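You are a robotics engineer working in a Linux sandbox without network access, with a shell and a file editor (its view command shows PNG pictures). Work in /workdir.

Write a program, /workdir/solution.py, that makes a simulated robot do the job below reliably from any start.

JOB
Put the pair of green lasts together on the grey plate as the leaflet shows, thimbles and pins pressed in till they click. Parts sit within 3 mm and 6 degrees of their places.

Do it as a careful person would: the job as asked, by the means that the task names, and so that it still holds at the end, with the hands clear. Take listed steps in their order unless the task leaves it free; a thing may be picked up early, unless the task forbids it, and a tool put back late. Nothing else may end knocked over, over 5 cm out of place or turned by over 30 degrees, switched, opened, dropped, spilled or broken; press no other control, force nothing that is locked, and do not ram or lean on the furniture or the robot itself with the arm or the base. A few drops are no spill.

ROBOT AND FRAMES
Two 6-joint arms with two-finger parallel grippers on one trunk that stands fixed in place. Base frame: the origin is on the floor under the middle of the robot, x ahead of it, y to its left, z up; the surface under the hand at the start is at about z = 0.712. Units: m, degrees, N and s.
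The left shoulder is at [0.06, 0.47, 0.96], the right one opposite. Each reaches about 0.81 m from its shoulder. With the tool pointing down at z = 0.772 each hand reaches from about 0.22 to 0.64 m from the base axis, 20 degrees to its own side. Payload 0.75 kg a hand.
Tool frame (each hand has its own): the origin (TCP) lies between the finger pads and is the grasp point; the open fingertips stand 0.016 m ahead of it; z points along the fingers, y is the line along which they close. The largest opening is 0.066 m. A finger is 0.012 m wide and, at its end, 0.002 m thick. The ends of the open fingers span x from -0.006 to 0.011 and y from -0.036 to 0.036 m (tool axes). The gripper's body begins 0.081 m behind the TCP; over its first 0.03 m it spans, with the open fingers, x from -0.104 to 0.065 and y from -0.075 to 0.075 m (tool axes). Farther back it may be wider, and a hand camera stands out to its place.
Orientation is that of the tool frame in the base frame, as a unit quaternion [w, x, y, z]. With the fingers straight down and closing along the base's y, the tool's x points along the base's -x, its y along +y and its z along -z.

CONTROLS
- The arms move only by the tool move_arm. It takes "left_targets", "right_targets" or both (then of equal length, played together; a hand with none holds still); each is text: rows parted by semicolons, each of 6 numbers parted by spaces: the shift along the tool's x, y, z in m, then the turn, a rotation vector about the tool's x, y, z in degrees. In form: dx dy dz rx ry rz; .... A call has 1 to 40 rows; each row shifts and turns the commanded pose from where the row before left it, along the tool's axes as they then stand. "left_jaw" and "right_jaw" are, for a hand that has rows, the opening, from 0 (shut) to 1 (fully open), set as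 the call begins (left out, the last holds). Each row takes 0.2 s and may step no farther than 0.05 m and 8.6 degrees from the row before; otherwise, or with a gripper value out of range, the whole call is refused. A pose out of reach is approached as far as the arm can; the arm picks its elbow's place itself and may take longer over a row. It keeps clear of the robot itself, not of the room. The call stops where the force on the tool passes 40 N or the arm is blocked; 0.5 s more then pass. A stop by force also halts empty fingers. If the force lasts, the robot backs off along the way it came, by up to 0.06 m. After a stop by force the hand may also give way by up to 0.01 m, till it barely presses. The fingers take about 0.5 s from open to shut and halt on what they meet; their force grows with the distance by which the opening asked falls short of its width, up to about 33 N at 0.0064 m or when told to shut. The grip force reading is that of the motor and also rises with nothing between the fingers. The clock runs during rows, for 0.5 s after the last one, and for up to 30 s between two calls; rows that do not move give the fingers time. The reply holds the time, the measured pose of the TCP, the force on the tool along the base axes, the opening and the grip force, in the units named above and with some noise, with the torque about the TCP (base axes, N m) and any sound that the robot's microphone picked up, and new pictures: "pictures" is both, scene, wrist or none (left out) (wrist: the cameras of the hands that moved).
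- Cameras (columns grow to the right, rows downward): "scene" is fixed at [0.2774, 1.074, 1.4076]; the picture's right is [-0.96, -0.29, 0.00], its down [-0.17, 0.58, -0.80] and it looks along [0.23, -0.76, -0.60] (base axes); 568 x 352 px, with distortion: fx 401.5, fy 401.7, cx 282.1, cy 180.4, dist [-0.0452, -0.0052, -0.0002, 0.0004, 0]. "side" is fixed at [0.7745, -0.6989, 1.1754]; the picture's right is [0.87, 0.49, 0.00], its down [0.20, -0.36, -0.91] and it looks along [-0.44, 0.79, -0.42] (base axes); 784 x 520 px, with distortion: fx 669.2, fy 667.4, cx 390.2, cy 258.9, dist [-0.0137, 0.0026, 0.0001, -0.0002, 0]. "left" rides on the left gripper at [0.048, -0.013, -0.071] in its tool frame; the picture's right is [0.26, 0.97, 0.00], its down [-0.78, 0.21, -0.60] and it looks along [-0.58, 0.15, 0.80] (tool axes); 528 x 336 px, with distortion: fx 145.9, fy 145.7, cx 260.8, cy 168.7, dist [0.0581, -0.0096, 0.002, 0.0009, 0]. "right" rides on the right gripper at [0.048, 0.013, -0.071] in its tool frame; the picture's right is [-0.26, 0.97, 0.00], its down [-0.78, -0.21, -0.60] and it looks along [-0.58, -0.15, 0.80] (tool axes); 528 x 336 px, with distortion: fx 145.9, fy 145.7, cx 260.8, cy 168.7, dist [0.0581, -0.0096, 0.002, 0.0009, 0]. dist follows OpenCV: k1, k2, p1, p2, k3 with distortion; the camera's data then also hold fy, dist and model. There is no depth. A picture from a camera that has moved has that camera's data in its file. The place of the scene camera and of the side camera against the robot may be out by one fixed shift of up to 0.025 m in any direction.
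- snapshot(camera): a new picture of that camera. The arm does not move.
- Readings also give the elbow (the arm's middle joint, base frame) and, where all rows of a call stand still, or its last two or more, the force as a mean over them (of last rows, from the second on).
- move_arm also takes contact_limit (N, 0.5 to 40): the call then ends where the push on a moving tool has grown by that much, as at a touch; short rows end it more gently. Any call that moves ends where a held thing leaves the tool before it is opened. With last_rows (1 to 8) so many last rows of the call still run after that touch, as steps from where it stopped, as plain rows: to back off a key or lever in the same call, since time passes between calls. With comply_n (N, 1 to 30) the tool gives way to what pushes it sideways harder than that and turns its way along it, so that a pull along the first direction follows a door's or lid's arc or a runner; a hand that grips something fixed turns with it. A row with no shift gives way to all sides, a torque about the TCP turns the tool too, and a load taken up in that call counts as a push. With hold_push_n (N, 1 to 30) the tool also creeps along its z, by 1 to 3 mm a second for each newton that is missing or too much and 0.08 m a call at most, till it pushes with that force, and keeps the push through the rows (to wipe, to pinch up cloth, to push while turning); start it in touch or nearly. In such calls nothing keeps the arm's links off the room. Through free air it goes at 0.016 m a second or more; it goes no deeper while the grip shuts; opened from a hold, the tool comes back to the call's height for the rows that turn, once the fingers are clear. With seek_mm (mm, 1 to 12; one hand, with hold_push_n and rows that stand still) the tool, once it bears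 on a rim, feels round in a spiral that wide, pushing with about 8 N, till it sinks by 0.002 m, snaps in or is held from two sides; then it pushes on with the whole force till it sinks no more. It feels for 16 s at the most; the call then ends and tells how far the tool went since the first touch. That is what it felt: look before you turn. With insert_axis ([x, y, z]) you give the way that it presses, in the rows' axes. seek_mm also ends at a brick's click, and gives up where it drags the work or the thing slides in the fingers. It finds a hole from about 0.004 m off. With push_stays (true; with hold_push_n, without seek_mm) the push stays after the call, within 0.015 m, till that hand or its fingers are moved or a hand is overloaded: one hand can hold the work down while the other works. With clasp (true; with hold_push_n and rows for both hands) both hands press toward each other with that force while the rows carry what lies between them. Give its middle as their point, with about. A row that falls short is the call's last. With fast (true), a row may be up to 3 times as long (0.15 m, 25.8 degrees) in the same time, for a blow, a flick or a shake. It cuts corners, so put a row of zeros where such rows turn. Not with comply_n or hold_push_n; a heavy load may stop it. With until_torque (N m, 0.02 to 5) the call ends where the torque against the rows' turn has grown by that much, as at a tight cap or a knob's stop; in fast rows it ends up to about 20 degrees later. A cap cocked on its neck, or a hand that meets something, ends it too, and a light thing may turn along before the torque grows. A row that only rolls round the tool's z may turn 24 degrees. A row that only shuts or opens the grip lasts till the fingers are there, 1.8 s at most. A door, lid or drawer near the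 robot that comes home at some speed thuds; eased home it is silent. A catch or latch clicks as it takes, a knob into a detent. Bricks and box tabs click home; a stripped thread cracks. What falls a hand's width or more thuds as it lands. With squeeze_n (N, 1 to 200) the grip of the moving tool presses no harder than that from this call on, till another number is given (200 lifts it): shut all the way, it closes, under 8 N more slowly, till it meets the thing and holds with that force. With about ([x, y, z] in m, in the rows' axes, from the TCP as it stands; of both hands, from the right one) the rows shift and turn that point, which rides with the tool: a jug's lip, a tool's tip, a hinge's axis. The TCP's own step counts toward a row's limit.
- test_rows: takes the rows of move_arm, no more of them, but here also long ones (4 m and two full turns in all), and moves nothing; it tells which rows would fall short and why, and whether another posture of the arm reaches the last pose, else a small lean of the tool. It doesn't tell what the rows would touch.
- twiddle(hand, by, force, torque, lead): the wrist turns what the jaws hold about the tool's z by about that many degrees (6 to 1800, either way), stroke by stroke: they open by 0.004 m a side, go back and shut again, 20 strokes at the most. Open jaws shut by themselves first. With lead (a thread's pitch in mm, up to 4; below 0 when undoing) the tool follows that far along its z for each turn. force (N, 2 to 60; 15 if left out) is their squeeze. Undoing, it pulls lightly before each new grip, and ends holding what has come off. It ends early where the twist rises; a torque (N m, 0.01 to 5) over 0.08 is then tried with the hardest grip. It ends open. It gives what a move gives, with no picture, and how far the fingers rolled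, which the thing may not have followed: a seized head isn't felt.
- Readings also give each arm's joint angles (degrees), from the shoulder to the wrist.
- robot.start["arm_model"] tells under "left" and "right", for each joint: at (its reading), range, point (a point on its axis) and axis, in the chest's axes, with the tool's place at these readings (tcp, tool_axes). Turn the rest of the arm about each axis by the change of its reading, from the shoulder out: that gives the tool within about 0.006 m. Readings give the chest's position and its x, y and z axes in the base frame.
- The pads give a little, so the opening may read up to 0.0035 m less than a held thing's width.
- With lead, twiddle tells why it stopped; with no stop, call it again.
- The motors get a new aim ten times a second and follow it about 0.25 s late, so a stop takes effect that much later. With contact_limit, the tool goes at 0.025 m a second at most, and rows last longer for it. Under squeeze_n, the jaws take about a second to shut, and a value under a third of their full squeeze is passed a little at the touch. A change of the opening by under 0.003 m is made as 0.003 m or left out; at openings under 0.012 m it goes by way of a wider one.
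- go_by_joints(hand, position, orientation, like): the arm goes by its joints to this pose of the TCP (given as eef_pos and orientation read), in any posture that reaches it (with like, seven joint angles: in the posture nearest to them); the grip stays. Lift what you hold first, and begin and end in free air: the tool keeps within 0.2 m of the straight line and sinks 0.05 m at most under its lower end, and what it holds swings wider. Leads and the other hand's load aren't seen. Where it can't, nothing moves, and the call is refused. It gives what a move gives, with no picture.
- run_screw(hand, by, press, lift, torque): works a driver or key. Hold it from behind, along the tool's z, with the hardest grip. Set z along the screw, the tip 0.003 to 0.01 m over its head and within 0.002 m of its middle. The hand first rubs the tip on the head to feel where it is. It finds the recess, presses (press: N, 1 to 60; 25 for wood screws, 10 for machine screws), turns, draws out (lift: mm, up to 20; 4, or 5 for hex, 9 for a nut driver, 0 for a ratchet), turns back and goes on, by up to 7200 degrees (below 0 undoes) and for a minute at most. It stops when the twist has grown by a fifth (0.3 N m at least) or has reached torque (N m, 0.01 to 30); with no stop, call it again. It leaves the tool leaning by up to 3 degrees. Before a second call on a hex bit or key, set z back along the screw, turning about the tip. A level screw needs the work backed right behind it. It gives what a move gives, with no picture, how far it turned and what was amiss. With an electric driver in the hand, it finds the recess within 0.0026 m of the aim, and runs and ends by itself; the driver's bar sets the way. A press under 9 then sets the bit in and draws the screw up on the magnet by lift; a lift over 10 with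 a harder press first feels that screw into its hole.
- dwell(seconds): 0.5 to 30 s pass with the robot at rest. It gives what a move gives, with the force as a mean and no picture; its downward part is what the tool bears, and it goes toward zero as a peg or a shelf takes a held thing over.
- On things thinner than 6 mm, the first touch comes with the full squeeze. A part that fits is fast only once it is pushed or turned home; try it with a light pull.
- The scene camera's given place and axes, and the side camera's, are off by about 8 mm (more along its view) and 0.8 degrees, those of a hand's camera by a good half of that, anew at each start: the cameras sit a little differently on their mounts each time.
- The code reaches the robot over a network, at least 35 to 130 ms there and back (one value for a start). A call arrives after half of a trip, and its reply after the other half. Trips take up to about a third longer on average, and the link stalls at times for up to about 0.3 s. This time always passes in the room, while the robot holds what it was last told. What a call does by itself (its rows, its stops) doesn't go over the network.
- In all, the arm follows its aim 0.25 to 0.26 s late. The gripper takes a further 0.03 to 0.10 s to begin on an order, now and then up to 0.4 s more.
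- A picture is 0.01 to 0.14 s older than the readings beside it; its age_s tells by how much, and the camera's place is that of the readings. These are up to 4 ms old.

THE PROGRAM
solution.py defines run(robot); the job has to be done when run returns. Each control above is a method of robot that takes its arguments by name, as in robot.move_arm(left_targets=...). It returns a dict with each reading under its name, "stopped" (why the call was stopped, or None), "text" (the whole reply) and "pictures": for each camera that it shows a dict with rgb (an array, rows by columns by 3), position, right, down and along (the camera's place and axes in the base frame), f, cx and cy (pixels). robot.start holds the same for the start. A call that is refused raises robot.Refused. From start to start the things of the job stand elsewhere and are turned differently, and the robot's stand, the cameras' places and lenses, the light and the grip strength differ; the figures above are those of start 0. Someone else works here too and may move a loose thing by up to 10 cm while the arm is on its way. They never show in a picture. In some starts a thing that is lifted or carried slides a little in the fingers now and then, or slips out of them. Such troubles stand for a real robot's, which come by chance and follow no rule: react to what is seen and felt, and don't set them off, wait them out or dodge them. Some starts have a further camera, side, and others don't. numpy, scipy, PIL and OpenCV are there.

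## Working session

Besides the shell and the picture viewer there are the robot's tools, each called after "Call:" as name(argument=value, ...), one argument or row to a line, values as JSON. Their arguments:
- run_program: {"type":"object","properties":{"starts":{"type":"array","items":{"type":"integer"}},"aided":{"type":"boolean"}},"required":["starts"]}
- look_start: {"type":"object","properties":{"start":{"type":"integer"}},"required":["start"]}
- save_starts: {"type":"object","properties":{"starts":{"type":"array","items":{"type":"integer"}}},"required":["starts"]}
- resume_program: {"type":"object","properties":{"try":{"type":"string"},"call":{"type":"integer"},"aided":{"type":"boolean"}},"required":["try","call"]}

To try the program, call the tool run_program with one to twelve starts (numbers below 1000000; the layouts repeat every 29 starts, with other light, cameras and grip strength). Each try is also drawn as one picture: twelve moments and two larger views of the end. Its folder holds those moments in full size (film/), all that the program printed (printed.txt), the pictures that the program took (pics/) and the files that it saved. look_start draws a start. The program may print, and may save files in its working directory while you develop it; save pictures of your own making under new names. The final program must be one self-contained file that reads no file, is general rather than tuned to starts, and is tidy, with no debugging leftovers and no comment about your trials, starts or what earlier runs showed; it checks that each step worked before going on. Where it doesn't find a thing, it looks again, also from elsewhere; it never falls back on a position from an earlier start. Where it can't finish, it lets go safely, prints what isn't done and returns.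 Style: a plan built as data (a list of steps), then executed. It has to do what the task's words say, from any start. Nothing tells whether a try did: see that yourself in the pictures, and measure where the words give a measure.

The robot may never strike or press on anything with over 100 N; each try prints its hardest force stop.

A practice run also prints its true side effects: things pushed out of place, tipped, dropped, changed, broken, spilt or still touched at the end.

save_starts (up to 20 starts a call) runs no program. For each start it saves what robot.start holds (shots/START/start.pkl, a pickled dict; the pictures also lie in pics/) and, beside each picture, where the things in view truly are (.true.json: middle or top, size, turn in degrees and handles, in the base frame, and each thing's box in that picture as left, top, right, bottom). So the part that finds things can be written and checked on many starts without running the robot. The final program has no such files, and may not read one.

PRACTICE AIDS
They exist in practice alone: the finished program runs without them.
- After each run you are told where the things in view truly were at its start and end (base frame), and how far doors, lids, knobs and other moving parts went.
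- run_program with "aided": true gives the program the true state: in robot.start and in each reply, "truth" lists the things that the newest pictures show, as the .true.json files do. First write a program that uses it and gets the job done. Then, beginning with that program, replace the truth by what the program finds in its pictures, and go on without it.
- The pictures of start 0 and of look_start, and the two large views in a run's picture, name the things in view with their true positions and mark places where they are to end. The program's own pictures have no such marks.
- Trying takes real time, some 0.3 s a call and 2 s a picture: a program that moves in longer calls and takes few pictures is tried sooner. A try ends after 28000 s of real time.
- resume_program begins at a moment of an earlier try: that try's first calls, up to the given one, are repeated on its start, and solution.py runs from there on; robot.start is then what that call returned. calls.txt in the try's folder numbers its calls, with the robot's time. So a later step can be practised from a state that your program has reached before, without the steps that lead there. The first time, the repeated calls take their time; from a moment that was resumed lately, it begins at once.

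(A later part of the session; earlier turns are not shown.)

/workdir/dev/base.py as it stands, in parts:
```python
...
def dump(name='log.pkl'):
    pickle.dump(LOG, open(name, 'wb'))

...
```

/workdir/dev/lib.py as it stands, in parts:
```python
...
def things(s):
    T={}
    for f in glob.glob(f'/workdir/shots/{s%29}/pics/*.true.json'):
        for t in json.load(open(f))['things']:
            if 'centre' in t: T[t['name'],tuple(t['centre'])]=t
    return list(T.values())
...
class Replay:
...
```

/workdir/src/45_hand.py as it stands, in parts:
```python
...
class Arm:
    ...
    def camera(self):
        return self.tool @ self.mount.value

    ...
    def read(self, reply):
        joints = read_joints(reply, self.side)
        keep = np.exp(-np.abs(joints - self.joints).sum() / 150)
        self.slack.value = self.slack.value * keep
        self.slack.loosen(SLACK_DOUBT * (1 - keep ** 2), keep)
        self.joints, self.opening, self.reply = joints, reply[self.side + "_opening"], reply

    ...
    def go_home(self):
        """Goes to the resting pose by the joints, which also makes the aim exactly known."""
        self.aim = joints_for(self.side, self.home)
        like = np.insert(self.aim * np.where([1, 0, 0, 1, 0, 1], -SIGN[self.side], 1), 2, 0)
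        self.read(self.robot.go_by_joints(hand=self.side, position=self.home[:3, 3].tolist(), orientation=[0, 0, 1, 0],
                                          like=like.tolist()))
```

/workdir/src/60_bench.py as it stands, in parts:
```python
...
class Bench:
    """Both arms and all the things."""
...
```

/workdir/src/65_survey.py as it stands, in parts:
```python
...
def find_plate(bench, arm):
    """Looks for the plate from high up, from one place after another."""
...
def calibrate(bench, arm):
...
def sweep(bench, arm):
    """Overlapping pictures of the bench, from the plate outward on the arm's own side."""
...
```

```bash
cd /workdir; cat src/40_arm.py src/45_hand.py src/50_things.py
```

```text
# ---------------------------------------------------------------- arm geometry

JOINT_LOW = np.array([-175, -104, 2, -175, -105, -175])
JOINT_HIGH = np.array([175, 70, 178, 175, 126, 175])
LINKS = np.array([[0, 0, 0], [0.0595, 0, 0.3], [0, 0, 0.2], [0, 0, 0.1], [0, 0, 0], [0, 0, 0.1998]])
LINK_MASSES = np.array([0, 0.8, 0.32, 0.42, 0.1, 0.85])
LINK_CENTRES = np.array([[0, 0, 0], [0.02, 0, 0.23], [0, 0, 0.1], [0, 0, 0.05], [0, 0, 0.045], [-0.012, 0, 0.1]])


def shoulder(side):
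    return np.array([0.06, 0.47 * SIGN[side], 0.96])


def chain(side, joints):
    """Tool pose, its Jacobian per degree, and the joints' gravity torques."""
    rotation, place = np.eye(3), shoulder(side)
    axes, pivots, centres = np.zeros((3, 6, 3))
    for k, axis in enumerate("zyyzyz"):
        rotation = rotation @ about(axis, joints[k])
        axes[k], pivots[k], centres[k] = rotation[:, "xyz".index(axis)], place, place + rotation @ LINK_CENTRES[k]
        place = place + rotation @ LINKS[k]
    masses = np.cumsum(LINK_MASSES[::-1])[::-1, None]
    moments = np.cumsum((LINK_MASSES[:, None] * centres)[::-1], 0)[::-1] - masses * pivots
    torques = 9.81 * (axes[:, 1] * moments[:, 0] - axes[:, 0] * moments[:, 1])
    return pose(place, rotation), np.c_[np.cross(axes, place - pivots), axes].T * DEG, torques


def joints_for(side, tool, margin=2.0):
    """The elbow-up joint angles for a tool pose, or None if it is out of reach."""
    wrist = tool[:3, 3] - tool[:3, 2] * LINKS[5, 2] - shoulder(side)
    upper, fore, kink = np.linalg.norm(LINKS[1]), 0.3, np.arctan2(LINKS[1, 0], LINKS[1, 2])
    cosine = (wrist @ wrist - upper ** 2 - fore ** 2) / (2 * upper * fore)
    if abs(cosine) > np.cos((12 + margin) * DEG):
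        return None
    bend = np.arccos(cosine)
    lift = np.arctan2(np.hypot(*wrist[:2]), wrist[2]) - np.arctan2(fore * np.sin(bend), upper + fore * cosine) - kink
    hand = (about("z", heading(wrist)) @ about("y", (lift + bend + kink) / DEG)).T @ tool[:3, :3]
    joints = np.array([heading(wrist), lift / DEG, (bend + kink) / DEG, heading(hand[:, 2]),
                       np.arccos(np.clip(hand[2, 2], -1, 1)) / DEG, heading(hand[2] * [-1, 1, 1])])
    if (joints < JOINT_LOW + margin).any() or (joints > JOINT_HIGH - margin).any() or joints[4] < 8 + margin:
        return None
    return joints


def read_joints(reply, side):
    """Joint angles in one sense for both arms, sharpened by the finer reading of the tool's pose."""
    joints = np.delete(reply[side + "_joint angles"], 2) * np.where([1, 0, 0, 1, 0, 1], -SIGN[side], 1)
    tool, jacobian, _ = chain(side, joints)
    weights = 1 / np.r_[[0.1 * MM] * 3, [0.04 * DEG] * 3]
    misfit = step_to(tool, read_tool(reply, side)) * weights
    return joints + np.linalg.lstsq(np.r_[jacobian * weights[:, None], np.eye(6) / 0.03], np.r_[misfit, np.zeros(6)], rcond=None)[0]


def read_tool(reply, side):
    w, *vector = reply[side + "_orientation"]
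    return pose(reply[side + "_eef_pos"], turn(unit(np.array(vector)) * 2 * np.arctan2(np.linalg.norm(vector), w)))


def read_camera(picture):
    left, _, right = np.linalg.svd(np.array([picture["right"], picture["down"], picture["along"]]).T)
    return pose(picture["position"], left @ right)


# ---------------------------------------------------------------- the hand's shape

WIDEST = 0.066
FINGERTIP = np.array([4.1, 0, 16.45]) * MM
HAND_BOXES = [((-22, 36), (-75, 75), (-110, -81)), ((-111, -60), (-22, 22), (-135, -95)),
              ((44, 66), (-25, 25), (-90, -70)), ((-50, 50), (-45, 45), (-230, -125))]
HAND_BODY = np.concatenate([np.stack(np.meshgrid(*[np.linspace(a, b, (b - a) // 13 + 2) for a, b in spans]), -1).reshape(-1, 3)
                            for spans in HAND_BOXES]) * MM


def hand_points(opening):
    """Points all over the hand, in the tool's frame."""
    rings = finger_rings(opening, [16.45, 13, 9, 4, -2, -10, -19, -29, -40, -50, -57, -68])
    finger = np.linspace(rings, np.roll(rings, 1, 1), 3, endpoint=False).reshape(-1, 3) * MM
    return np.r_[finger, finger * [1, -1, 1], HAND_BODY]


def fingers_mesh(opening):
    """Both fingers, with only those edges that are straight on the real ones."""
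    finger = loft(finger_rings(opening, [-48, -12, 16.45]), "dark")
    x, _, z = finger.points[finger.edges[:, :2]].mean(1).T / MM
    finger.edges = finger.edges[(z > -47) & ((z > -11) | (x < 0))]
    return finger + finger.mirrored()


def mask_fingers(view, tool, opening):
    rings = finger_rings(opening, np.linspace(-68, 16.45, 26)) * MM
    covered = np.zeros_like(view.free)
    for sign in (1, -1):
        pixels = view.pixels(carry(tool, rings * [1, sign, 1])).round().astype(np.int32)
        for near, far in zip(pixels, pixels[1:]):
            cv2.fillConvexPoly(covered, cv2.convexHull(np.r_[near, far]), 1)
    covered[int(0.8 * len(covered)):] = 1
    view.free[cv2.dilate(covered, np.ones((5, 5))) > 0] = 0
    view.slopes.clear()


# ---------------------------------------------------------------- moving an arm

OFFSET_DOUBT = np.diag([1.5, 1.5, 1.5, 2.0, 2.0, 2.0]) ** 2
SLACK_DOUBT = np.diag([0.1, 0.12, 0.15, 0.2, 0.2, 0.2]) ** 2
# How far a joint's aim runs ahead of the joint, going up and going down: degrees, and degrees per N m of load.
LAG = np.array([[0.14, 0.25, 0.15, 0.08, 0.17, 0.1], [-0.19, -0.65, -0.7, -0.03, -0.25, -0.17]])
LAG_PER_LOAD = np.array([[0, -0.065, 0, 0, -0.3, 0], [0, -0.245, 0, 0, -0.3, 0]])


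class Setback(Exception):
    """Something did not go as planned."""


class Arm:
    """One arm, with its calibration; all poses are those of the true tool, not of its readings."""

    def __init__(self, robot, side, belief):
        self.robot, self.side, self.held = robot, side, None
        self.joints = self.aim = read_joints(robot.start, side)
        self.offsets = Estimate(belief, np.zeros(6), OFFSET_DOUBT)
        self.slack = Estimate(belief, np.zeros(6), SLACK_DOUBT)
        mount = inverse(read_tool(robot.start, side)) @ read_camera(robot.start["pictures"][side])
        self.mount = Estimate(belief, mount, spread(4, 0.4))
        self.extra_lag, self.tints = np.zeros((2, 6)), []
        self.home = pose((0.27, 0.36 * SIGN[side], 1.0), about("y", 180))
        self.read(robot.start)

    @property
    def angles(self):
        return self.joints + self.offsets.value + self.slack.value

    @property
    def tool(self):
        return chain(self.side, self.angles)[0]

    @property
    def camera(self):
        return self.tool @ self.mount.value

    def effects(self, point):
        """How errors in the joints move a point that rides with the tool."""
        tool, jacobian, _ = chain(self.side, self.angles)
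        return [(estimate, lever(point - tool[:3, 3]) @ jacobian) for estimate in (self.offsets, self.slack)]

    def read(self, reply):
        joints = read_joints(reply, self.side)
        keep = np.exp(-np.abs(joints - self.joints).sum() / 150)
        self.slack.value = self.slack.value * keep
        self.slack.loosen(SLACK_DOUBT * (1 - keep ** 2), keep)
        self.joints, self.opening, self.reply = joints, reply[self.side + "_opening"], reply

    def picture(self):
        self.send([], still=1, pictures="wrist")
        picture = self.reply["pictures"][self.side]
        pixels = picture["rgb"][:120:3, ::3].reshape(-1, 3).astype(float)
        pixels = pixels[(pixels.max(1) < 250) & (np.ptp(pixels, axis=1) < 0.3 * pixels.max(1))]
        if len(pixels) > 100 and len(self.tints) < 12:
            self.tints.append(np.median(pixels[pixels.sum(1) >= np.median(pixels.sum(1))], 0))
        tint = np.mean(self.tints or [np.ones(3)], 0)
        return View(picture, self.camera, tint.mean() / tint)

    def lags(self, joints):
        return LAG + LAG_PER_LOAD * chain(self.side, joints)[2] + self.extra_lag

    def send(self, aims, opening=None, still=0, **options):
        """Commands the arm through a list of joint aims."""
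        poses, last = [chain(self.side, self.aim)[0]], self.aim
        for aim in aims:
            change = step_to(poses[-1], chain(self.side, aim)[0])
            count = max(np.linalg.norm(change[:3]) / 0.035, np.linalg.norm(change[3:]) / DEG / 7, np.abs(aim - last).max() / 7)
            poses += [chain(self.side, between)[0] for between in np.linspace(last, aim, int(count) + 2)[1:]]
            last = aim
        steps = [inverse(a) @ b for a, b in zip(poses, poses[1:])] + [np.eye(4)] * still
        rows = [" ".join(f"{v:.7f}" for v in np.r_[step[:3, 3], turn_vector(step[:3, :3]) / DEG]) for step in steps]
        if opening is not None:
            options[self.side + "_jaw"] = float(np.clip(opening / WIDEST, 0, 1))
        for first in range(0, len(rows), 40):
            self.read(self.robot.move_arm(**{self.side + "_targets": "; ".join(rows[first:first + 40])}, **options))
            if self.reply["stopped"]:
                self.aim = self.joints
                raise Setback(f"the {self.side} arm was stopped: {self.reply['stopped']}")
        self.aim = last

    def follow(self, path, opening=None):
        """Moves through true joint angles, each joint's aim leading it by what its friction takes."""
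        aims, start = [], self.joints
        here, lead, way = start, self.aim - start, np.zeros(6)
        for angles in path:
            goal = angles - self.angles + start
            way = np.where(np.abs(goal - here) > 0.05, np.sign(goal - here), 0)
            rising, falling = self.lags(goal)
            usual = np.where(way > 0, rising, falling)
            usual = np.where((lead - usual) * way > 0, (lead + usual) / 2, usual) if len(path) == 1 else usual
            wanted = np.where(way == 0, lead, usual)
            if np.abs(wanted - lead).max() > 0.6:
                aims.append(here + wanted)
            aims.append(goal + wanted)
            here, lead = goal, wanted
        self.send(aims, opening, still=int(np.abs(here - start).max() > 3))
        return way

    def step(self, tool, point=np.zeros(3), free=True):
        """One correction toward a pose, mainly of the place of a point given in the tool's frame."""
        now, jacobian, _ = chain(self.side, self.angles)
        weights = np.r_[1, 1, 0.6, [0.03] * 3]
        effect = lever(now[:3, :3] @ point) @ jacobian * weights[:, None]
        miss = step_to(now @ pose(point), tool @ pose(point)) * weights
        change = np.linalg.solve(effect.T @ effect + (0.15 * MM) ** 2 * np.eye(6), effect.T @ miss)
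        start = self.joints
        way = self.follow([self.angles + change])
        if free:
            surplus = self.aim - self.joints - self.lags(self.joints)
            self.extra_lag += 0.15 * np.clip(surplus, -0.6, 0.6) * [way > 0, way < 0] * (np.abs(self.joints - start) > 0.03)

    def miss(self, tool, point=np.zeros(3)):
        """The step that a point of the tool still has to make to a pose."""
        return step_to(self.tool @ pose(point), tool @ pose(point))

    def settle(self, tool, point=np.zeros(3), across=0.7 * MM, along=1.2 * MM, tries=8):
        for _ in range(tries):
            miss = self.miss(tool, point)
            if np.hypot(*miss[:2]) < across and abs(miss[2]) < along and np.linalg.norm(miss[3:]) < 1.0 * DEG:
                return True
            self.step(tool, point)
        return False

    def grip(self, opening):
        self.send([], opening, still=3)

    def go_home(self):
        """Goes to the resting pose by the joints, which also makes the aim exactly known."""
        self.aim = joints_for(self.side, self.home)
        like = np.insert(self.aim * np.where([1, 0, 0, 1, 0, 1], -SIGN[self.side], 1), 2, 0)
        self.read(self.robot.go_by_joints(hand=self.side, position=self.home[:3, 3].tolist(), orientation=[0, 0, 1, 0],
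                                          like=like.tolist()))


# ---------------------------------------------------------------- the things of the job

DOWN = about("y", 180)


def at(x=0.0, y=0.0, z=0.0, yaw=0.0):
    """A level pose given in mm."""
    return flat(x * MM, y * MM, yaw, z * MM)


def lying(height, tilt):
    return pose((0, 0, height * MM), about("y", tilt))


class Kind:
    """A shape: how it rests on the bench, and in how many turns about its z it looks the same."""

    def __init__(self, mesh, rest=at(), turns=1):
        self.mesh, self.rest, self.turns = mesh, rest, turns
        self.middle = (mesh.points.min(0) + mesh.points.max(0)) / 2
        self.radius = np.linalg.norm(mesh.points - self.middle, axis=1).max()
        self.spins = [at(yaw=360 * k / turns) for k in range(turns)]


PLATE = Kind(plate_mesh())
HEEL = Kind(heel_mesh())
BODY = {"left": Kind(body_mesh()), "right": Kind(body_mesh().mirrored())}
BLOCK = {"left": Kind(block_mesh()), "right": Kind(block_mesh().mirrored())}
THIMBLE = Kind(thimble_mesh(), lying(6.7, 85.3), 24)
PIN = Kind(pin_mesh(), at(z=47.5), 24)
TIE = Kind(tie_mesh(), at(z=26), 2)
RACK = Kind(rack_mesh(), turns=2)
REST = Kind(box(55, 13, 22, "brass"), turns=2)


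class Thing:
    """A thing on the bench or in a hand; while held, its pose counts in the tool's frame."""

    def __init__(self, belief, name, kind):
        self.name, self.kind = name, kind
        self.pose = Estimate(belief, np.eye(4), spread(1, 1))
        self.known, self.seated, self.holder = False, False, None

    @property
    def frame(self):
        return self.holder.tool @ self.pose.value if self.holder else self.pose.value

    @property
    def middle(self):
        return carry(self.frame, self.kind.middle)

    @property
    def points(self):
        return carry(self.frame, self.kind.mesh.points)

    def put(self, frame, doubt):
        self.pose.reset(frame, doubt)
        self.known, self.holder = True, None


def loose_doubt(mm, degrees):
    """The doubt of a thing that may have slid and turned on what it stands on."""
    return spread([mm, mm, 0.15], [0.15, 0.15, degrees])


# ---------------------------------------------------------------- free space

STAND_FRONT, STAND_TOP = 0.175, 0.833
CLUTTER_HEIGHT = 0.07


class Terrain:
    """The heights of everything on the bench; what lies beyond the known things counts as cluttered."""

    LOW, CELL, SHAPE = np.array([0.0, -0.9]), 2 * MM, (450, 900)

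    def __init__(self, things, cleared):
        beyond = np.ones(self.SHAPE, np.uint8)
        if len(cleared):
            cv2.fillConvexPoly(beyond, cv2.convexHull(self.cells(cleared)[:, ::-1].copy()), 0)
        self.beyond = np.minimum(cv2.distanceTransform(beyond, cv2.DIST_L2, 3), 500) * self.CELL
        heights = TABLE + np.clip(1.5 * (self.beyond - 0.012), 0, CLUTTER_HEIGHT)
        heights[:int(STAND_FRONT / self.CELL) + 1] = STAND_TOP
        for thing in things:
            faces = thing.points[thing.kind.mesh.faces[thing.kind.mesh.solid]]
            tops, layer = faces[..., 2].max(1), np.zeros_like(heights)
            for k in np.argsort(tops):
                cv2.fillConvexPoly(layer, self.cells(faces[k])[:, ::-1].copy(), float(tops[k]))
            heights = np.maximum(heights, layer)
        self.near, self.wide, self.far = (cv2.dilate(heights, cv2.getStructuringElement(cv2.MORPH_ELLIPSE, (n, n)))
                                          for n in (3, 11, 25))

    def cells(self, points):
        return np.clip(((points[..., :2] - self.LOW) / self.CELL).round(), 0, np.array(self.SHAPE) - 1).astype(np.int32)

    def gaps(self, points, heights):
        """How far each point is above one of the height maps."""
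        return points[:, 2] - heights[tuple(self.cells(points).T)]

    def climb(self, points):
        """How far a set of points has to rise to travel safely."""
        return max(0.022 - self.gaps(points, self.far).min(), TABLE + CLUTTER_HEIGHT + 0.015 - points[:, 2].min(), 0)
```

```bash
cd /workdir; cat src/60_bench.py src/65_survey.py dev/s1.py dev/rec.py dev/lib.py tmp/r1.py 2>/dev/null || cat dev/tmp/r1.py
```

```text
# ---------------------------------------------------------------- travelling and looking

def attitude(toward, lean, yaw):
    """A tool that points down, turned by `yaw`, with its fingers tipped by `lean` toward a heading."""
    return about("z", toward) @ about("y", -lean) @ about("z", yaw - toward) @ DOWN


class Bench:
    """Both arms and all the things."""

    def __init__(self, robot):
        self.belief = Belief()
        self.arms = {side: Arm(robot, side, self.belief) for side in SIGN}
        kinds = {"plate": PLATE, "rack": RACK, "tie": TIE, "rest": REST}
        for side in SIGN:
            kinds.update({f"{side} body": BODY[side], f"{side} block": BLOCK[side], f"{side} heel plate": HEEL,
                          f"{side} thimble": THIMBLE, f"{side} pin": PIN})
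        self.things = {name: Thing(self.belief, name, kind) for name, kind in kinds.items()}
        self.plate, self.cleared, self.active = self.things["plate"], np.zeros((0, 3)), None

    def terrain(self, without=()):
        return Terrain([t for t in self.things.values() if t.known and not t.holder and t not in without], self.cleared)

    def bulk(self, arm, opening=None):
        """Points of a hand and of what it holds, in the tool's frame."""
        points = hand_points(arm.opening if opening is None else opening)
        return np.r_[points, carry(arm.held.pose.value, arm.held.kind.mesh.points)] if arm.held else points

    def travel(self, arm, tool, opening=None):
        """Goes straight up, across above everything, and straight down to a pose."""
        if self.active not in (None, arm):
            self.park(self.active)
        self.active = arm
        terrain, bulk = self.terrain(), np.r_[self.bulk(arm), self.bulk(arm, opening)]

        def column(foot):
            rise = terrain.climb(carry(foot, bulk))
            path = [joints_for(arm.side, shifted(foot, UP * h), 0) for h in np.linspace(0, rise, int(rise / 0.02) + 2)]
            return [angles for angles in path if angles is not None]

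        up, down = [arm.angles] + column(arm.tool)[1:], column(tool)[::-1]
        if not down:
            raise Setback(f"the {arm.side} arm cannot reach a pose")
        across = np.linspace(up[-1], down[0], int(np.abs(down[0] - up[-1])[:3].max() / 3 + np.abs(down[0] - up[-1]).max() / 12) + 3)
        lifts = np.zeros(len(across))
        for k, angles in enumerate(across[1:-1], 1):
            while lifts[k] < 25 and terrain.climb(carry(chain(arm.side, angles - [0, lifts[k], 0, 0, 0, 0])[0], bulk)) > 2 * MM:
                lifts[k] += 0.5
        across[1:-1, 1] -= np.maximum.reduce([lifts[:-2], lifts[1:-1], lifts[2:]])
        if opening is not None and len(up) > 2:
            arm.follow(up[1:])
            up = up[-1:]
        arm.follow([*up[1:], *across[1:], *down[1:]], opening)

    def park(self, arm):
        self.travel(arm, arm.home)
        arm.go_home()
        self.active = None

    def viewpoint(self, arm, target, distance, yaw=None, lean=0, aside=0):
        """A reachable pose, as near as can be to the one asked, with the target in the camera's free band."""
        toward, terrain, bulk = heading(target - shoulder(arm.side)), self.terrain(), self.bulk(arm)
        yaw = toward if yaw is None else yaw
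        for more in (0, 8, 16, 24, 32, 40, 50, -10, -20):
            for spin in (0, 30, -30, 60, -60, 180):
                rotation = attitude(toward + aside * (more < 20), lean + more, yaw + spin)
                eye = target - distance * rotation @ about("y", -4)[:, 2]
                tool = pose(eye - rotation @ arm.mount.value[:3, 3], rotation)
                if joints_for(arm.side, tool, 6) is not None and terrain.gaps(carry(tool, bulk), terrain.wide).min() > 0.012:
                    return tool
        return None

    def photograph(self, arm):
        view = arm.picture()
        if arm.opening > 0.06 and np.trace(arm.mount.doubt[:3, :3]) > (0.4 * MM) ** 2:
            self.sight_fingers(view, arm)
        mask_fingers(view, arm.tool, arm.opening)
        return view

    def look(self, arm, first=None):
        """Takes a picture and learns from every known thing in it; returns the view and the fits."""
        view = self.photograph(arm)
        order = sorted((t for t in self.things.values() if t.known), key=lambda t: (t is not first, -t.kind.radius))
        return view, {thing: self.sight(view, arm, thing) for thing in order}

    def sight_fingers(self, view, arm):
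        """Learns where the camera sits on the hand from where it sees the fingers."""
        tool = arm.tool
        rates = self.belief.rates([(arm.mount, -lever(tool[:3, 3] - view.camera[:3, 3]) @ np.kron(np.eye(2), tool[:3, :3]))])
        doubt = rates @ self.belief.doubt @ rates.T + spread(0.3, 0.3)
        fit = Fit(view, fingers_mesh(arm.opening), tool, doubt, blurs=(14, 12, 10, 8, 6, 5, 4, 3, 2, 1.4, 1, 0.7))
        if fit.quality > 0.6:
            self.belief.learn(rates, doubt, step_to(tool, fit.frame), fit.doubt)
            view.camera = arm.camera
        return fit

    def screens(self, view, thing, middle):
        """The triangles of other things that may hide a thing."""
        eye, out = view.camera[:3, 3], []
        for other in self.things.values():
            if other.known and other is not thing:
                rays = np.array([middle, other.middle]) - eye
                reach = np.arcsin(np.minimum([thing.kind.radius, other.kind.radius] / np.linalg.norm(rays, axis=1), 1))
                if angle(*rays) < reach.sum() / DEG:
                    out.append(other.points[other.kind.mesh.triangles])
        return out

    def sight(self, view, arm, thing, hints=()):
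        """Fits one thing to a fresh view, and learns from it if the fit is sound."""
        frame, ray = thing.frame, thing.middle - view.camera[:3, 3]
        place, distance = frame[:3, 3], np.linalg.norm(ray)
        if distance > 0.26 + thing.kind.radius * 1.5 or not view.shows(thing.points[::3]).any():
            return None
        terms = [(arm.mount, -lever(place - view.camera[:3, 3]) @ np.kron(np.eye(2), arm.tool[:3, :3]))]
        terms += [(estimate, -effect) for estimate, effect in arm.effects(place)]
        if thing.holder:
            terms += [(thing.pose, np.kron(np.eye(2), thing.holder.tool[:3, :3]))] + thing.holder.effects(place)
        else:
            terms += [(thing.pose, np.eye(6))]
        rates = self.belief.rates(terms)
        blur = 0.002 * distance / thing.kind.radius
        doubt = rates @ self.belief.doubt @ rates.T + spread(1.2 * distance, blur / DEG)
        doubt[:3, :3] += np.outer(ray, ray) * blur ** 2
        fit = best_fit(view, thing.kind.mesh, frame, doubt, self.screens(view, thing, thing.middle), hints)
        if fit.sound:
            self.belief.learn(rates, doubt, step_to(frame, fit.frame), fit.doubt)
            view.camera = arm.camera
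        return fit


# ---------------------------------------------------------------- surveying the bench

OVERVIEWS = [(0.40, 0.02), (0.33, 0.05), (0.48, 0.05), (0.40, 0.2), (0.36, -0.12)]
# Views of the plate for calibration: distance, turn of the tool, lean, and the lean's direction.
CALIBRATION_VIEWS = [(0.24, 70, 15, 0), (0.2, 0, 32, 50), (0.2, -80, 32, -50), (0.18, -150, 15, 0), (0.17, 150, 35, 0)]
SWEEPS = {"left": (0.04, 0.115, 0.19, 0.265, 0.33), "right": (0.04, 0.115, 0.19, 0.265, 0.34, 0.41, 0.47)}


def find_plate(bench, arm):
    """Looks for the plate from high up, from one place after another."""
    plate = bench.plate
    for x, y in [plate.frame[:2, 3]] * plate.known + [(x, y * SIGN[arm.side]) for x, y in OVERVIEWS]:
        bench.travel(arm, bench.viewpoint(arm, np.array([x, y, TABLE]), 0.33, yaw=0), WIDEST)
        view = bench.photograph(arm)
        guesses = Chart([view], (0.2, -0.35), (0.7, 0.35), 4 * MM).candidates(PLATE.mesh, PLATE.rest, 3)
        fit = max((best_fit(view, PLATE.mesh, guess @ at(yaw=yaw), spread([5, 5, 10], 3))
                   for _, guess in guesses for yaw in (0, 90, 180, 270)), key=lambda fit: fit.worth)
        if fit.weakest > 0.5 and fit.worth > 0.6:
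            if not plate.known:
                plate.put(flat(*fit.frame[:2, 3], heading(fit.frame[:, 0])), loose_doubt(30, 8))
            if bench.sight(view, arm, plate, [fit.frame]).sound:
                return
    raise Setback("the plate is not in sight")


def calibrate(bench, arm):
    for distance, yaw, lean, aside in CALIBRATION_VIEWS:
        target = bench.plate.middle
        tool = bench.viewpoint(arm, target, distance, heading(target - shoulder(arm.side)) + yaw, lean, aside)
        if tool is not None:
            bench.travel(arm, tool)
            bench.look(arm)


def sweep(bench, arm):
    """Overlapping pictures of the bench, from the plate outward on the arm's own side."""
    views, sign = [], SIGN[arm.side]
    for offset in SWEEPS[arm.side]:
        tool = bench.viewpoint(arm, bench.plate.frame[:3, 3] + [0, sign * offset, 0], 0.22, -90 * sign)
        if tool is not None:
            bench.travel(arm, tool)
            views.append(bench.look(arm)[0])
    return views
def run(robot):
    robot=Recorder(robot); b=Bench(robot)
    for a in b.arms.values(): a.go_home()
    for a in b.arms.values():
        find_plate(b,a); calibrate(b,a); sweep(b,a)
    print(b.plate.frame[:2,3]*1e3,heading(b.plate.frame[:,0]))
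import pickle, time, os, traceback
np.set_printoptions(precision=2, suppress=True, linewidth=200)
class Recorder:
    def __init__(s, robot):
        s.robot, s.start, s.Refused, s.log = robot, robot.start, robot.Refused, []
        s.f = open('log.pkl', 'wb'); pickle.dump(('start', {}, robot.start), s.f); s.n = 0; s.truth = robot.start.get('truth')
    def __getattr__(s, name):
        if name.startswith('__'): raise AttributeError(name)
        def call(**kw):
            r = getattr(s.robot, name)(**kw); s.n += 1
            pickle.dump((name, kw, r), s.f); s.f.flush(); s.truth = r.get('truth') or s.truth
            return r
        return call
import glob,sys,pickle,os,json,time
for f in sorted(glob.glob('/workdir/src/[1-9]*.py')): exec(compile(open(f).read(),f,'exec'))
sys.path.insert(0,'/workdir/dev')
import data as D, base as B
from data import sheet, plot
np.set_printoptions(precision=2,suppress=True,linewidth=200)
def draw(view,lines,sc=2,box=None,gamma=1):
    im=cv2.resize((255*(np.clip(view.rgb,0,255)/255)**gamma).astype(np.uint8),None,fx=sc,fy=sc,interpolation=cv2.INTER_CUBIC)
    for l in lines:
        px=l.line.pixels if hasattr(l,'line') else l.pixels; w=getattr(l,'trust',np.ones(len(px)))
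        for u,t in zip(px,w if len(w)==len(px) else np.zeros(len(px))): cv2.circle(im,tuple(((u+.5)*sc-.5).round().astype(int).tolist()),1 if sc>1.5 else 0,(255,0,255) if t>.5 else (0,160,255),-1)
    if box is not None:
        x0,y0,x1,y1=[int(b*sc) for b in box]; im=im[max(y0,0):y1,max(x0,0):x1]
    return im
def gn(V,x,prior,state,idx,sigs,h=1e-5,verbose=True,wt=1.):
    """state(x,v)->(mesh,frame): frame in the world of v['view'].camera"""
    x=np.array(x,float); n=len(x)
    for sig in sigs:
        r0,Jp=prior(x); data=[]
        for v in V:
            mesh,T=state(x,v); view=v['view']; l=Outline(view,mesh,T,v.get('others',())); v['line']=l
            if 'keep' in v:
                m=v['keep'](carry(inverse(T),l.points))
                for a in('edges','share','points','cues','pixels','flow','across','rates'): setattr(l,a,getattr(l,a)[m])
            if len(l.cues)<6: v['rms']=v['w']=0; continue
            pos,st=l.peaks(view,np.ceil(2.5*sig+1)); I=np.array(idx(v)); J=[]
            for i in I:
                y=x.copy(); y[i]+=h; m2,T2=state(y,v); a,b=m2.points[l.edges[:,0]],m2.points[l.edges[:,1]]
                J.append(((carry(T2,a+(b-a)*l.share)-l.points)*l.rates[:,:3]).sum(1)/h)
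            data.append((v,I,np.stack(J,1),pos,st))
        dx=np.zeros(n)
        for it in range(4):
            H=Jp.T@Jp; b=-Jp.T@r0
            for v,I,J,pos,st in data:
                mu,w=match(pos,st,J@dx[I],sig); ww=wt*w/sig**2
                H[np.ix_(I,I)]+=J.T@(J*ww[:,None]); b[I]+=J.T@(ww*mu)
                e=mu-J@dx[I]; v['rms']=np.sqrt(np.sum(w*e**2)/(w.sum()+1e-9)); v['w']=w.mean(); v['line'].trust=w
            dx=np.linalg.solve(H,b)
        x+=dx
    if verbose: print('rms',round(np.mean([v['rms'] for v in V]),3),'w',round(np.mean([v['w'] for v in V]),3),flush=True)
    return x,np.sqrt(np.diag(np.linalg.inv(H)))
def capprior(x0,sg,reg=None):
    if reg is None: return lambda x:((x-x0)/sg,np.diag(1/sg))
    return lambda x:(np.r_[(x-x0)/sg,reg@x],np.r_[np.diag(1/sg),reg])
def things(s):
    T={}
    for f in glob.glob(f'/workdir/shots/{s%29}/pics/*.true.json'):
        for t in json.load(open(f))['things']:
            if 'centre' in t: T[t['name'],tuple(t['centre'])]=t
    return list(T.values())
def load(run):
    L=[]
    with open(f'/workdir/runs/{run}/log.pkl','rb') as f:
        try:
            while True: L.append(pickle.load(f))
        except EOFError: pass
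    return L
class End(BaseException): pass
class Replay:
    class Refused(Exception): pass
    def __init__(s,run): s.L=load(run); s.start=s.L[0][2]; s.n=0; s.truth=s.start.get('truth')
    def __getattr__(s,name):
        if name.startswith('__'): raise AttributeError(name)
        def call(**kw):
            pic=bool(kw.get('pictures'))
            if s.n+1>=len(s.L): raise End()
            if not pic and s.L[s.n+1][1].get('pictures'): return s.L[s.n][2]
            s.n+=1
            while pic and not s.L[s.n][1].get('pictures'):
                s.n+=1
                if s.n>=len(s.L): raise End()
            s.truth=s.L[s.n][2].get('truth') or s.truth
            return s.L[s.n][2]
        return call
exec(open('/workdir/dev/lib.py').read())
ims=[]; verbose=len(sys.argv)==2
_s=Bench.sight; INN=[]
def sight(self,view,arm,thing,hints=()):
    F=thing.frame; f=_s(self,view,arm,thing,hints)
    if f and f.count:
        d=step_to(F,f.frame)*[1e3,1e3,1e3,57.3,57.3,57.3]; INN.append((arm.side,f.surprise,f.worth,f.weakest,f.sound,*d))
        if verbose: print(arm.side,len(ims),f.count,f'w{f.worth:.2f} k{f.weakest:.2f} s{f.surprise:.1f}',d)
    ims.append(draw(view,[f] if f and f.count else [],1)); return f
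Bench.sight=sight
for run in sys.argv[1:]:
    b=Bench(Replay(run)); INN.clear()
    for a in b.arms.values(): a.go_home()
    for a in b.arms.values():
        find_plate(b,a); calibrate(b,a); sweep(b,a)
    for a in b.arms.values(): print(run,a.side,a.offsets.value,np.sqrt(np.diag(a.offsets.doubt)),a.mount.value[:3,3]*1e3)
    print('  surprise',np.array([i[1] for i in INN]).round(0),'worth',np.array([i[2] for i in INN]).min().round(2),b.plate.frame[:2,3]*1e3,np.sqrt(np.diag(b.plate.pose.doubt))*1e3)
if verbose: sheet([ims[i][:190,80:480] for i in (1,2,3,4,5,6,12,13,14,15)],2,"tmp/a.png",2)
```

```bash
cd /workdir; ls start0 start0/pics runs runs/012_start19 | head -80; time python3 tmp/r1.py 012_start19; cat dev/data.py | head -50
```

```text
runs:
003_start1
004_start0
005_start0
006_start11
007_start11
008_start11
009_start0
009_start11
010_start0
011_start0
011_start19
012_start19

runs/012_start19:
calls.txt
film
film.png
log.pkl
pics
printed.txt
solution.py

start0:
pics

start0/pics:
000_left.json
000_left.png
000_right.json
000_right.png
000_scene.json
000_scene.png
000_side.json
000_side.png
left 0 395 w0.67 k0.64 s0.1 [ 0.01 -0.02 -1.32  0.52  0.53  0.01]
left 1 447 w0.67 k0.64 s18.8 [-9.77 -5.37 -3.63  2.04 -1.12 -2.  ]
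left 2 579 w0.72 k0.58 s4.0 [-3.47 -1.81  1.09 -0.33  0.13 -0.51]
left 3 620 w0.54 k0.44 s31.3 [ 4.04  1.78  3.84  0.97  0.65 -0.23]
left 4 441 w0.57 k0.17 s9.7 [-4.33 -0.88 -0.49 -0.09  0.83 -0.15]
left 5 643 w0.60 k0.54 s17.6 [ 1.23  1.41  1.24  1.   -0.14 -0.15]
left 6 532 w0.56 k0.55 s16.9 [0.98 0.65 2.54 0.87 0.23 0.07]
left 7 387 w0.62 k0.58 s11.3 [ 1.4   2.8   1.46  0.55 -0.21  0.27]
left 8 251 w0.75 k0.71 s4.3 [ 1.51  1.75  1.25 -0.03 -0.28 -0.18]
left 9 252 w0.72 k0.74 s3.7 [ 1.94  0.33 -0.51 -0.23 -0.2  -0.06]
left 10 264 w0.66 k0.68 s0.7 [ 0.23 -0.89 -0.93  0.12  0.16 -0.11]
right 11 357 w0.75 k0.74 s3.0 [-5.64  8.12 -0.53  0.77  0.67 -3.31]
right 12 516 w0.64 k0.59 s18.6 [ 0.27 -3.47  4.98 -1.61 -0.53 -0.63]
right 13 559 w0.70 k0.61 s15.1 [ 6.15 -0.8  -2.82  0.05 -0.72 -0.51]
right 14 524 w0.71 k0.68 s6.4 [-3.69 -3.22 -3.91 -0.49  0.53 -0.03]
right 15 460 w0.60 k0.47 s13.3 [-0.3   1.58  4.6   0.53  0.27 -0.45]
right 16 559 w0.79 k0.75 s8.7 [ 1.57 -2.08 -2.68 -0.12 -0.48  0.12]
right 17 511 w0.65 k0.61 s2.3 [-0.32  0.23 -0.29  0.1   0.37  0.27]
right 18 398 w0.73 k0.74 s0.9 [ 0.11 -0.5  -0.3  -0.23 -0.05 -0.17]
right 19 319 w0.75 k0.76 s1.8 [ 0.38 -0.47  0.35 -0.08 -0.21  0.37]
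right 20 315 w0.73 k0.74 s1.6 [-0.4   0.38  1.04 -0.18 -0.09  0.18]
right 21 283 w0.71 k0.70 s1.6 [-0.69  0.52  0.36 -0.21 -0.3   0.01]
012_start19 left [ 1.08 -0.36  0.5  -2.5  -1.66 -0.44] [0.2  0.25 0.4  0.18 0.23 0.33] [ 48.08 -18.84 -68.24]
012_start19 right [-0.51  0.05 -0.1   0.06  0.44 -3.91] [0.2  0.22 0.38 0.18 0.2  0.31] [ 46.13  10.17 -74.57]
  surprise [ 0. 19.  4. 31. 10. 18. 17. 11.  4.  4.  1.  3. 19. 15.  6. 13.  9.  2.  1.  2.  2.  2.] worth 0.54 [307.56  67.63] [1.89 1.34 0.15 1.76 1.92 3.58]
import sys; sys.path.insert(0,'/workdir/dev')
from base import *
def views(run):
    L=pickle.load(open(f'/workdir/runs/{run}/log.pkl','rb')); out=[]
    for tag,r in L:
        for c,p in (r.get('pictures') or {}).items():
            if c in('left','right'):
                out.append(dict(tag=tag,side=c,p=p,r=r,q=joints(r,c),tp=np.array(r[c+'_eef_pos']),tR=quat_R(r[c+'_orientation']),run=run))
    return out
def sheet(ims,n,out,sc=1,labels=None):
    ims=[cv2.resize(i,None,fx=sc,fy=sc,interpolation=cv2.INTER_CUBIC if sc>1 else cv2.INTER_AREA) for i in ims]
    ims=[np.ascontiguousarray(i if i.ndim==3 else np.dstack([i]*3)) for i in ims]
    for k,i in enumerate(ims): cv2.putText(i,str(labels[k] if labels else k),(3,13),0,0.45,(255,0,0),1)
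    h=max(i.shape[0] for i in ims); w=max(i.shape[1] for i in ims)
    ims=[cv2.copyMakeBorder(i,0,h-i.shape[0],0,w-i.shape[1],0) for i in ims]
    while len(ims)%n: ims.append(np.zeros_like(ims[0]))
    cv2.imwrite(out,np.vstack([np.hstack(ims[i:i+n]) for i in range(0,len(ims),n)])[...,::-1])
def ortho(p,x0,x1,y0,y1,z,res=0.0005,c=None,R=None):
    xs=np.arange(x1,x0,-res); ys=np.arange(y1,y0,-res)
    X,Y=np.meshgrid(xs,ys,indexing='ij')
    P=np.stack([X,Y,np.full_like(X,z)],-1).reshape(-1,3)
    uv=proj(p,((P-(p['position'] if c is None else c))@(cam_R(p) if R is None else R))).reshape(*X.shape,2).astype(np.float32)
    return cv2.remap(p['rgb'],uv[...,0],uv[...,1],cv2.INTER_CUBIC)
def proj(p,P):
    z=np.maximum(P[:,2],1e-3); x=np.clip(P[:,0]/z,-2.2,2.2); y=np.clip(P[:,1]/z,-2.2,2.2); r=np.minimum(x*x+y*y,5)
    k1,k2,p1,p2,_=p['dist']; k=1+k1*r+k2*r*r
    return np.c_[p['f']*(x*k+2*p1*x*y+p2*(r+2*x*x))+p['cx'],p['fy']*(y*k+p1*(r+2*y*y)+2*p2*x*y)+p['cy']]
def qfine(r,side):
    q=joints(r,side); q0=q.copy(); p=np.array(r[side+'_eef_pos']); R=quat_R(r[side+'_orientation'])
    def f(q):
        a,b=fk(side,q); return np.r_[(a-p)/1e-4,logR(b@R.T)/.04,(q-q0)/.03]
    for i in range(2):
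        f0=f(q); J=np.stack([(f(q+1e-3*e)-f0)/1e-3 for e in np.eye(6)],1); q=q-np.linalg.lstsq(J,f0,rcond=None)[0]
    return q
def plot(series,out,n=3,size=(300,420)):
    ims=[]
    for title,curves in series:
        im=np.full((*size,3),255,np.uint8); xs=np.concatenate([c[0] for c in curves]); ys=np.concatenate([c[1] for c in curves])
        x0,x1,y0,y1=xs.min(),xs.max()+1e-9,ys.min(),ys.max()+1e-9
        T=lambda x,y:(int(20+(x-x0)/(x1-x0)*(size[1]-40)),int(size[0]-20-(y-y0)/(y1-y0)*(size[0]-50)))
        cv2.line(im,T(x0,0),T(x1,0),(200,200,200));cv2.line(im,T(0,y0),T(0,y1),(200,200,200))
        for k,c in enumerate(curves):
            col=[(0,0,200),(200,0,0),(0,150,0),(150,0,150),(0,150,150),(150,150,0)][k%6]; pts=[T(*a) for a in zip(c[0],c[1])]
            for a in pts: cv2.circle(im,a,2,col,-1)
            if len(c)<3: cv2.polylines(im,[np.array(pts)],False,col)
        cv2.putText(im,f'{title} x[{x0:.2f},{x1:.2f}] y[{y0:.2f},{y1:.2f}]',(25,13),0,.42,(0,0,0)); ims.append(im)
    sheet(ims,n,out)
real	0m9.793s
user	0m14.435s
sys	0m0.419s
```

View /workdir/start0/pics/000_side.png

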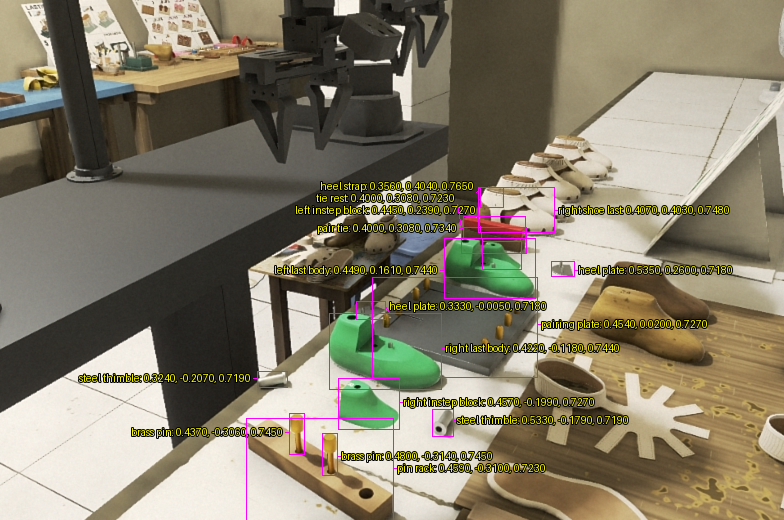

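View /workdir/tmp/a.png

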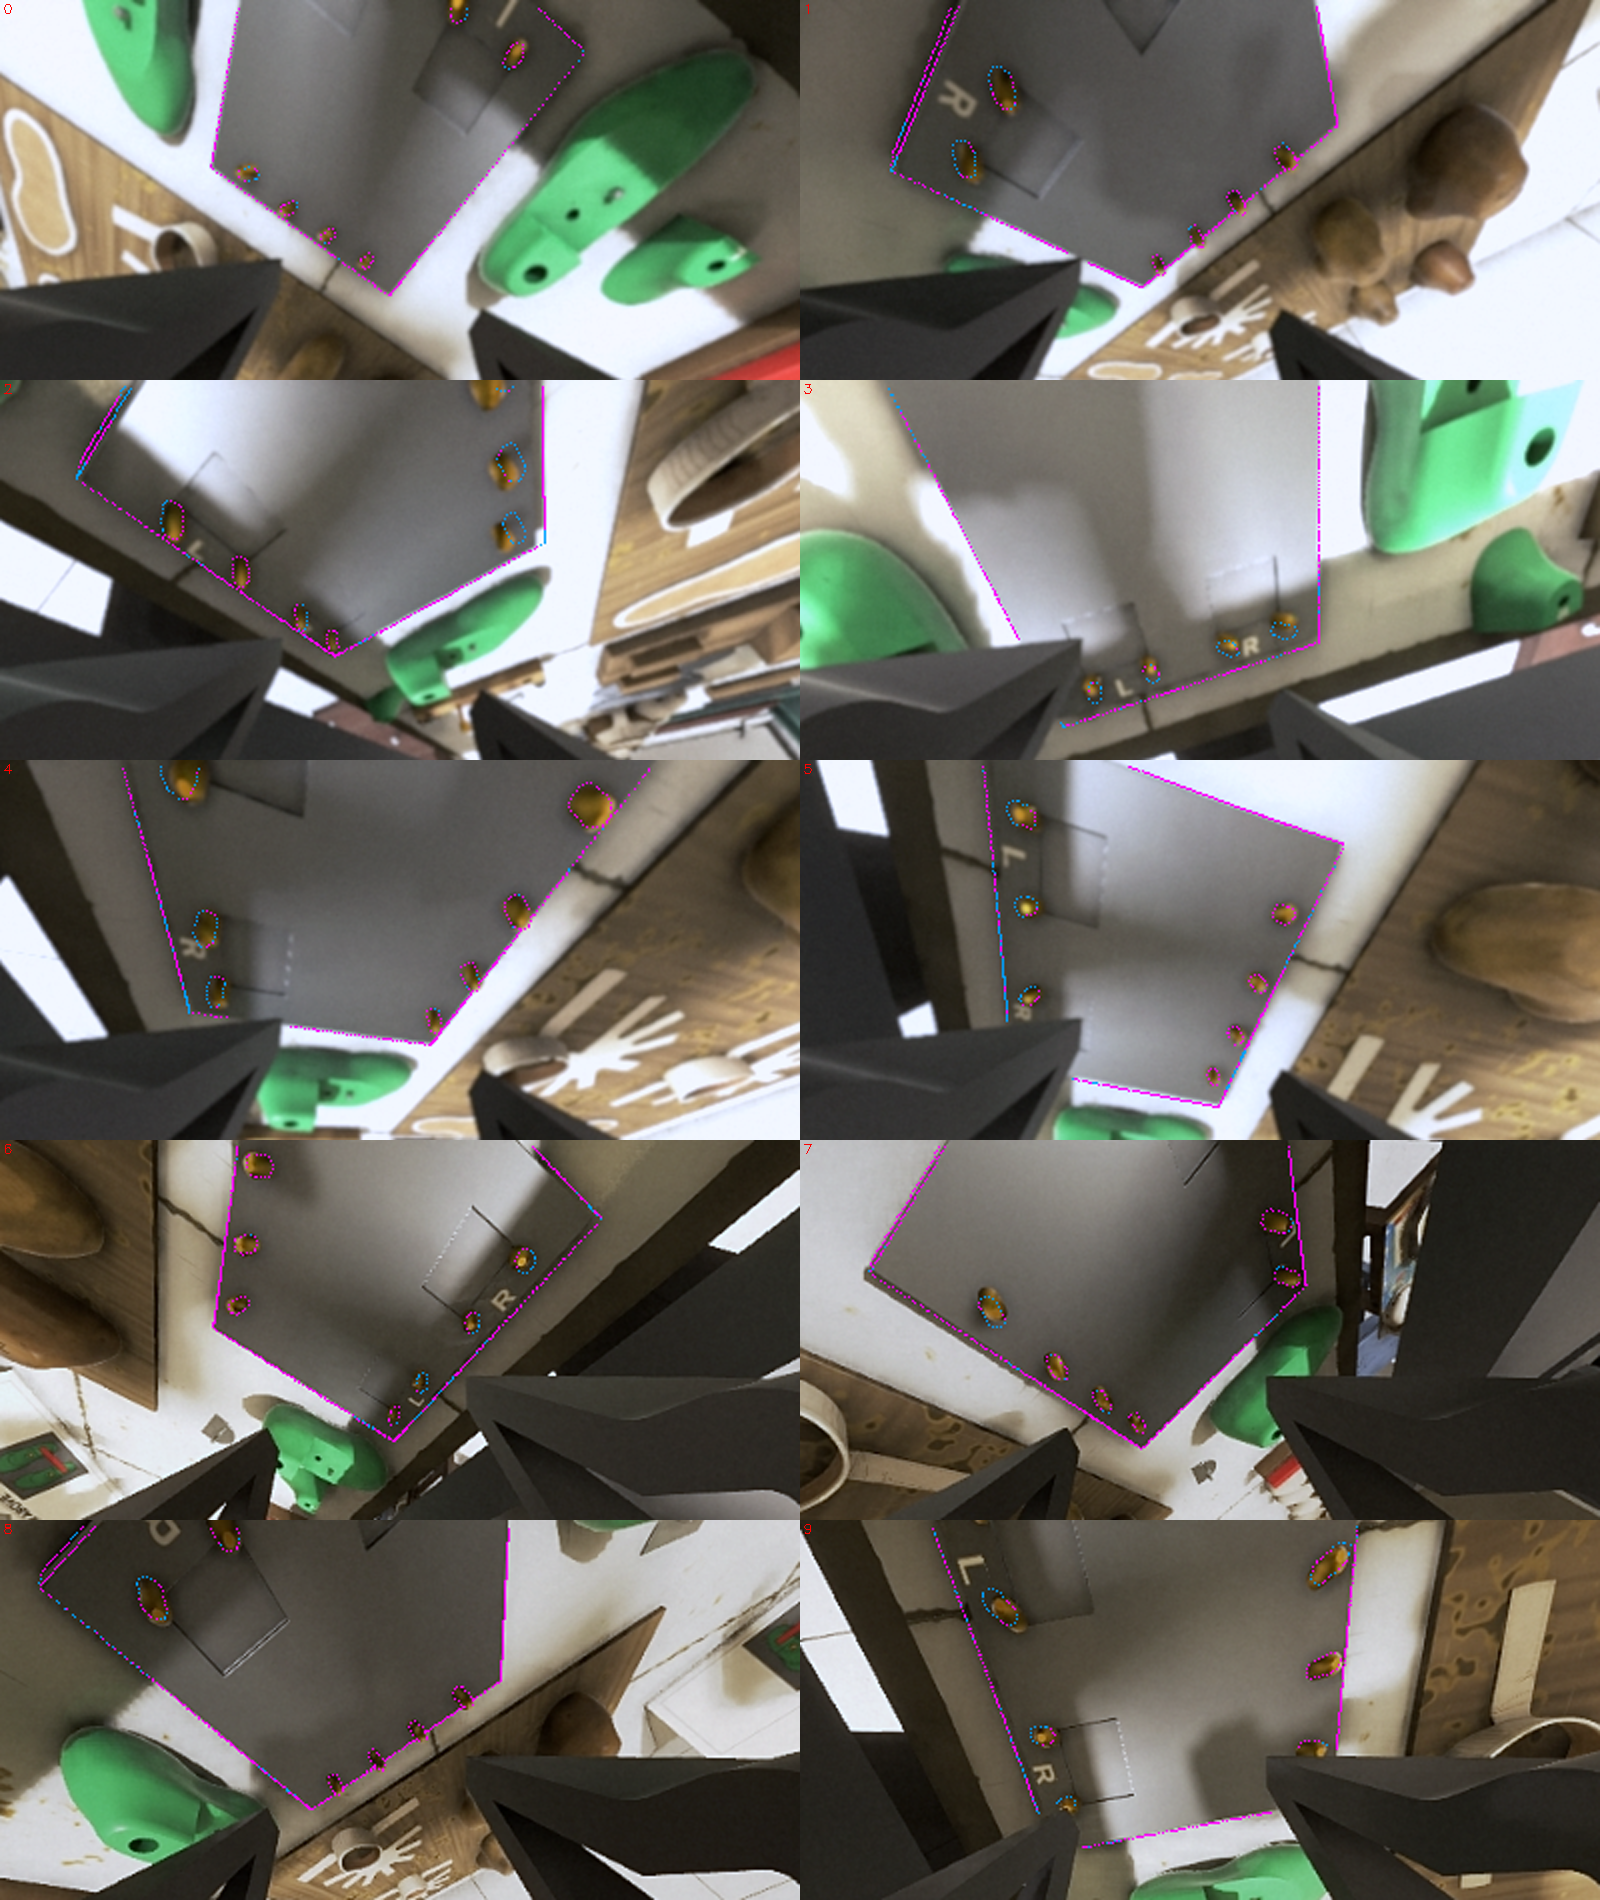

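```bash
cd /workdir; cat > tmp/p1.py <<'E'
exec(open('/workdir/dev/lib.py').read())
for s in (0,11,19,2,5):
    print(s,[ (t['name'],t.get('size'),t.get('centre')) for t in things(s) if 'pairing' in t['name']][:1])
V=[]
_s=Bench.sight
def sight(self,view,arm,thing,hints=()):
    f=_s(self,view,arm,thing,hints)
    if f and f.count:
        import copy; V.append(dict(view=copy.copy(view),frame=f.frame,side=arm.side,cam=view.camera.copy(),fit=f)); V[-1]['view'].camera=cam0.copy()
    return f
def sight2(self,view,arm,thing,hints=()):
    global cam0; cam0=view.camera.copy(); return sight(self,view,arm,thing,hints)
Bench.sight=sight2
b=Bench(Replay(sys.argv[1]))
for a in b.arms.values(): a.go_home()
for a in b.arms.values():
    find_plate(b,a); calibrate(b,a); sweep(b,a)
for v in V: v['view'].slopes={}; del v['fit']
pickle.dump(V,open('tmp/V.pkl','wb'))
print(V[0]['view'].focus,V[0]['view'].centre,V[0]['view'].bend,V[-1]['view'].focus,V[-1]['view'].centre,V[-1]['view'].bend)
E
python3 tmp/p1.py 012_start19; python3 - <<'E'
import json
for s in (0,19):
  print(open(f'/workdir/shots/{s}/pics/000_left.json').read()[:700])
E
```

```text
0 [('pairing plate', [0.18, 0.176, 0.03], [0.454, 0.02, 0.727])]
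11 [('pairing plate', [0.18, 0.176, 0.03], [0.354, 0.02, 0.727])]
19 [('pairing plate', [0.18, 0.176, 0.03], [0.304, 0.07, 0.727])]
2 [('pairing plate', [0.18, 0.176, 0.03], [0.454, 0.12, 0.727])]
5 [('pairing plate', [0.18, 0.176, 0.03], [0.404, -0.08, 0.727])]
[145.9 145.7] [260.8 168.7] [ 0.06 -0.01  0.    0.  ] [145.9 145.7] [260.8 168.7] [ 0.06 -0.01  0.    0.  ]
{"position": [0.2747, 0.1372, 1.1103], "right": [-0.2554, 0.9668, 0.0091], "down": [0.7803, 0.2006, 0.5923], "along": [0.5709, 0.1584, -0.8056], "f": 145.9, "cx": 260.8, "cy": 168.7, "fy": 145.7, "dist": [0.0581, -0.0096, 0.002, 0.0009, 0], "model": "radial", "age_s": 0.028}
{"position": [0.412, 0.2916, 1.0688], "right": [-0.2564, 0.9666, 0.009], "down": [0.7827, 0.2021, 0.5887], "along": [0.5671, 0.158, -0.8084], "f": 145.9, "cx": 260.8, "cy": 168.7, "fy": 145.7, "dist": [0.0581, -0.0096, 0.002, 0.0009, 0], "model": "radial", "age_s": 0.128}
```

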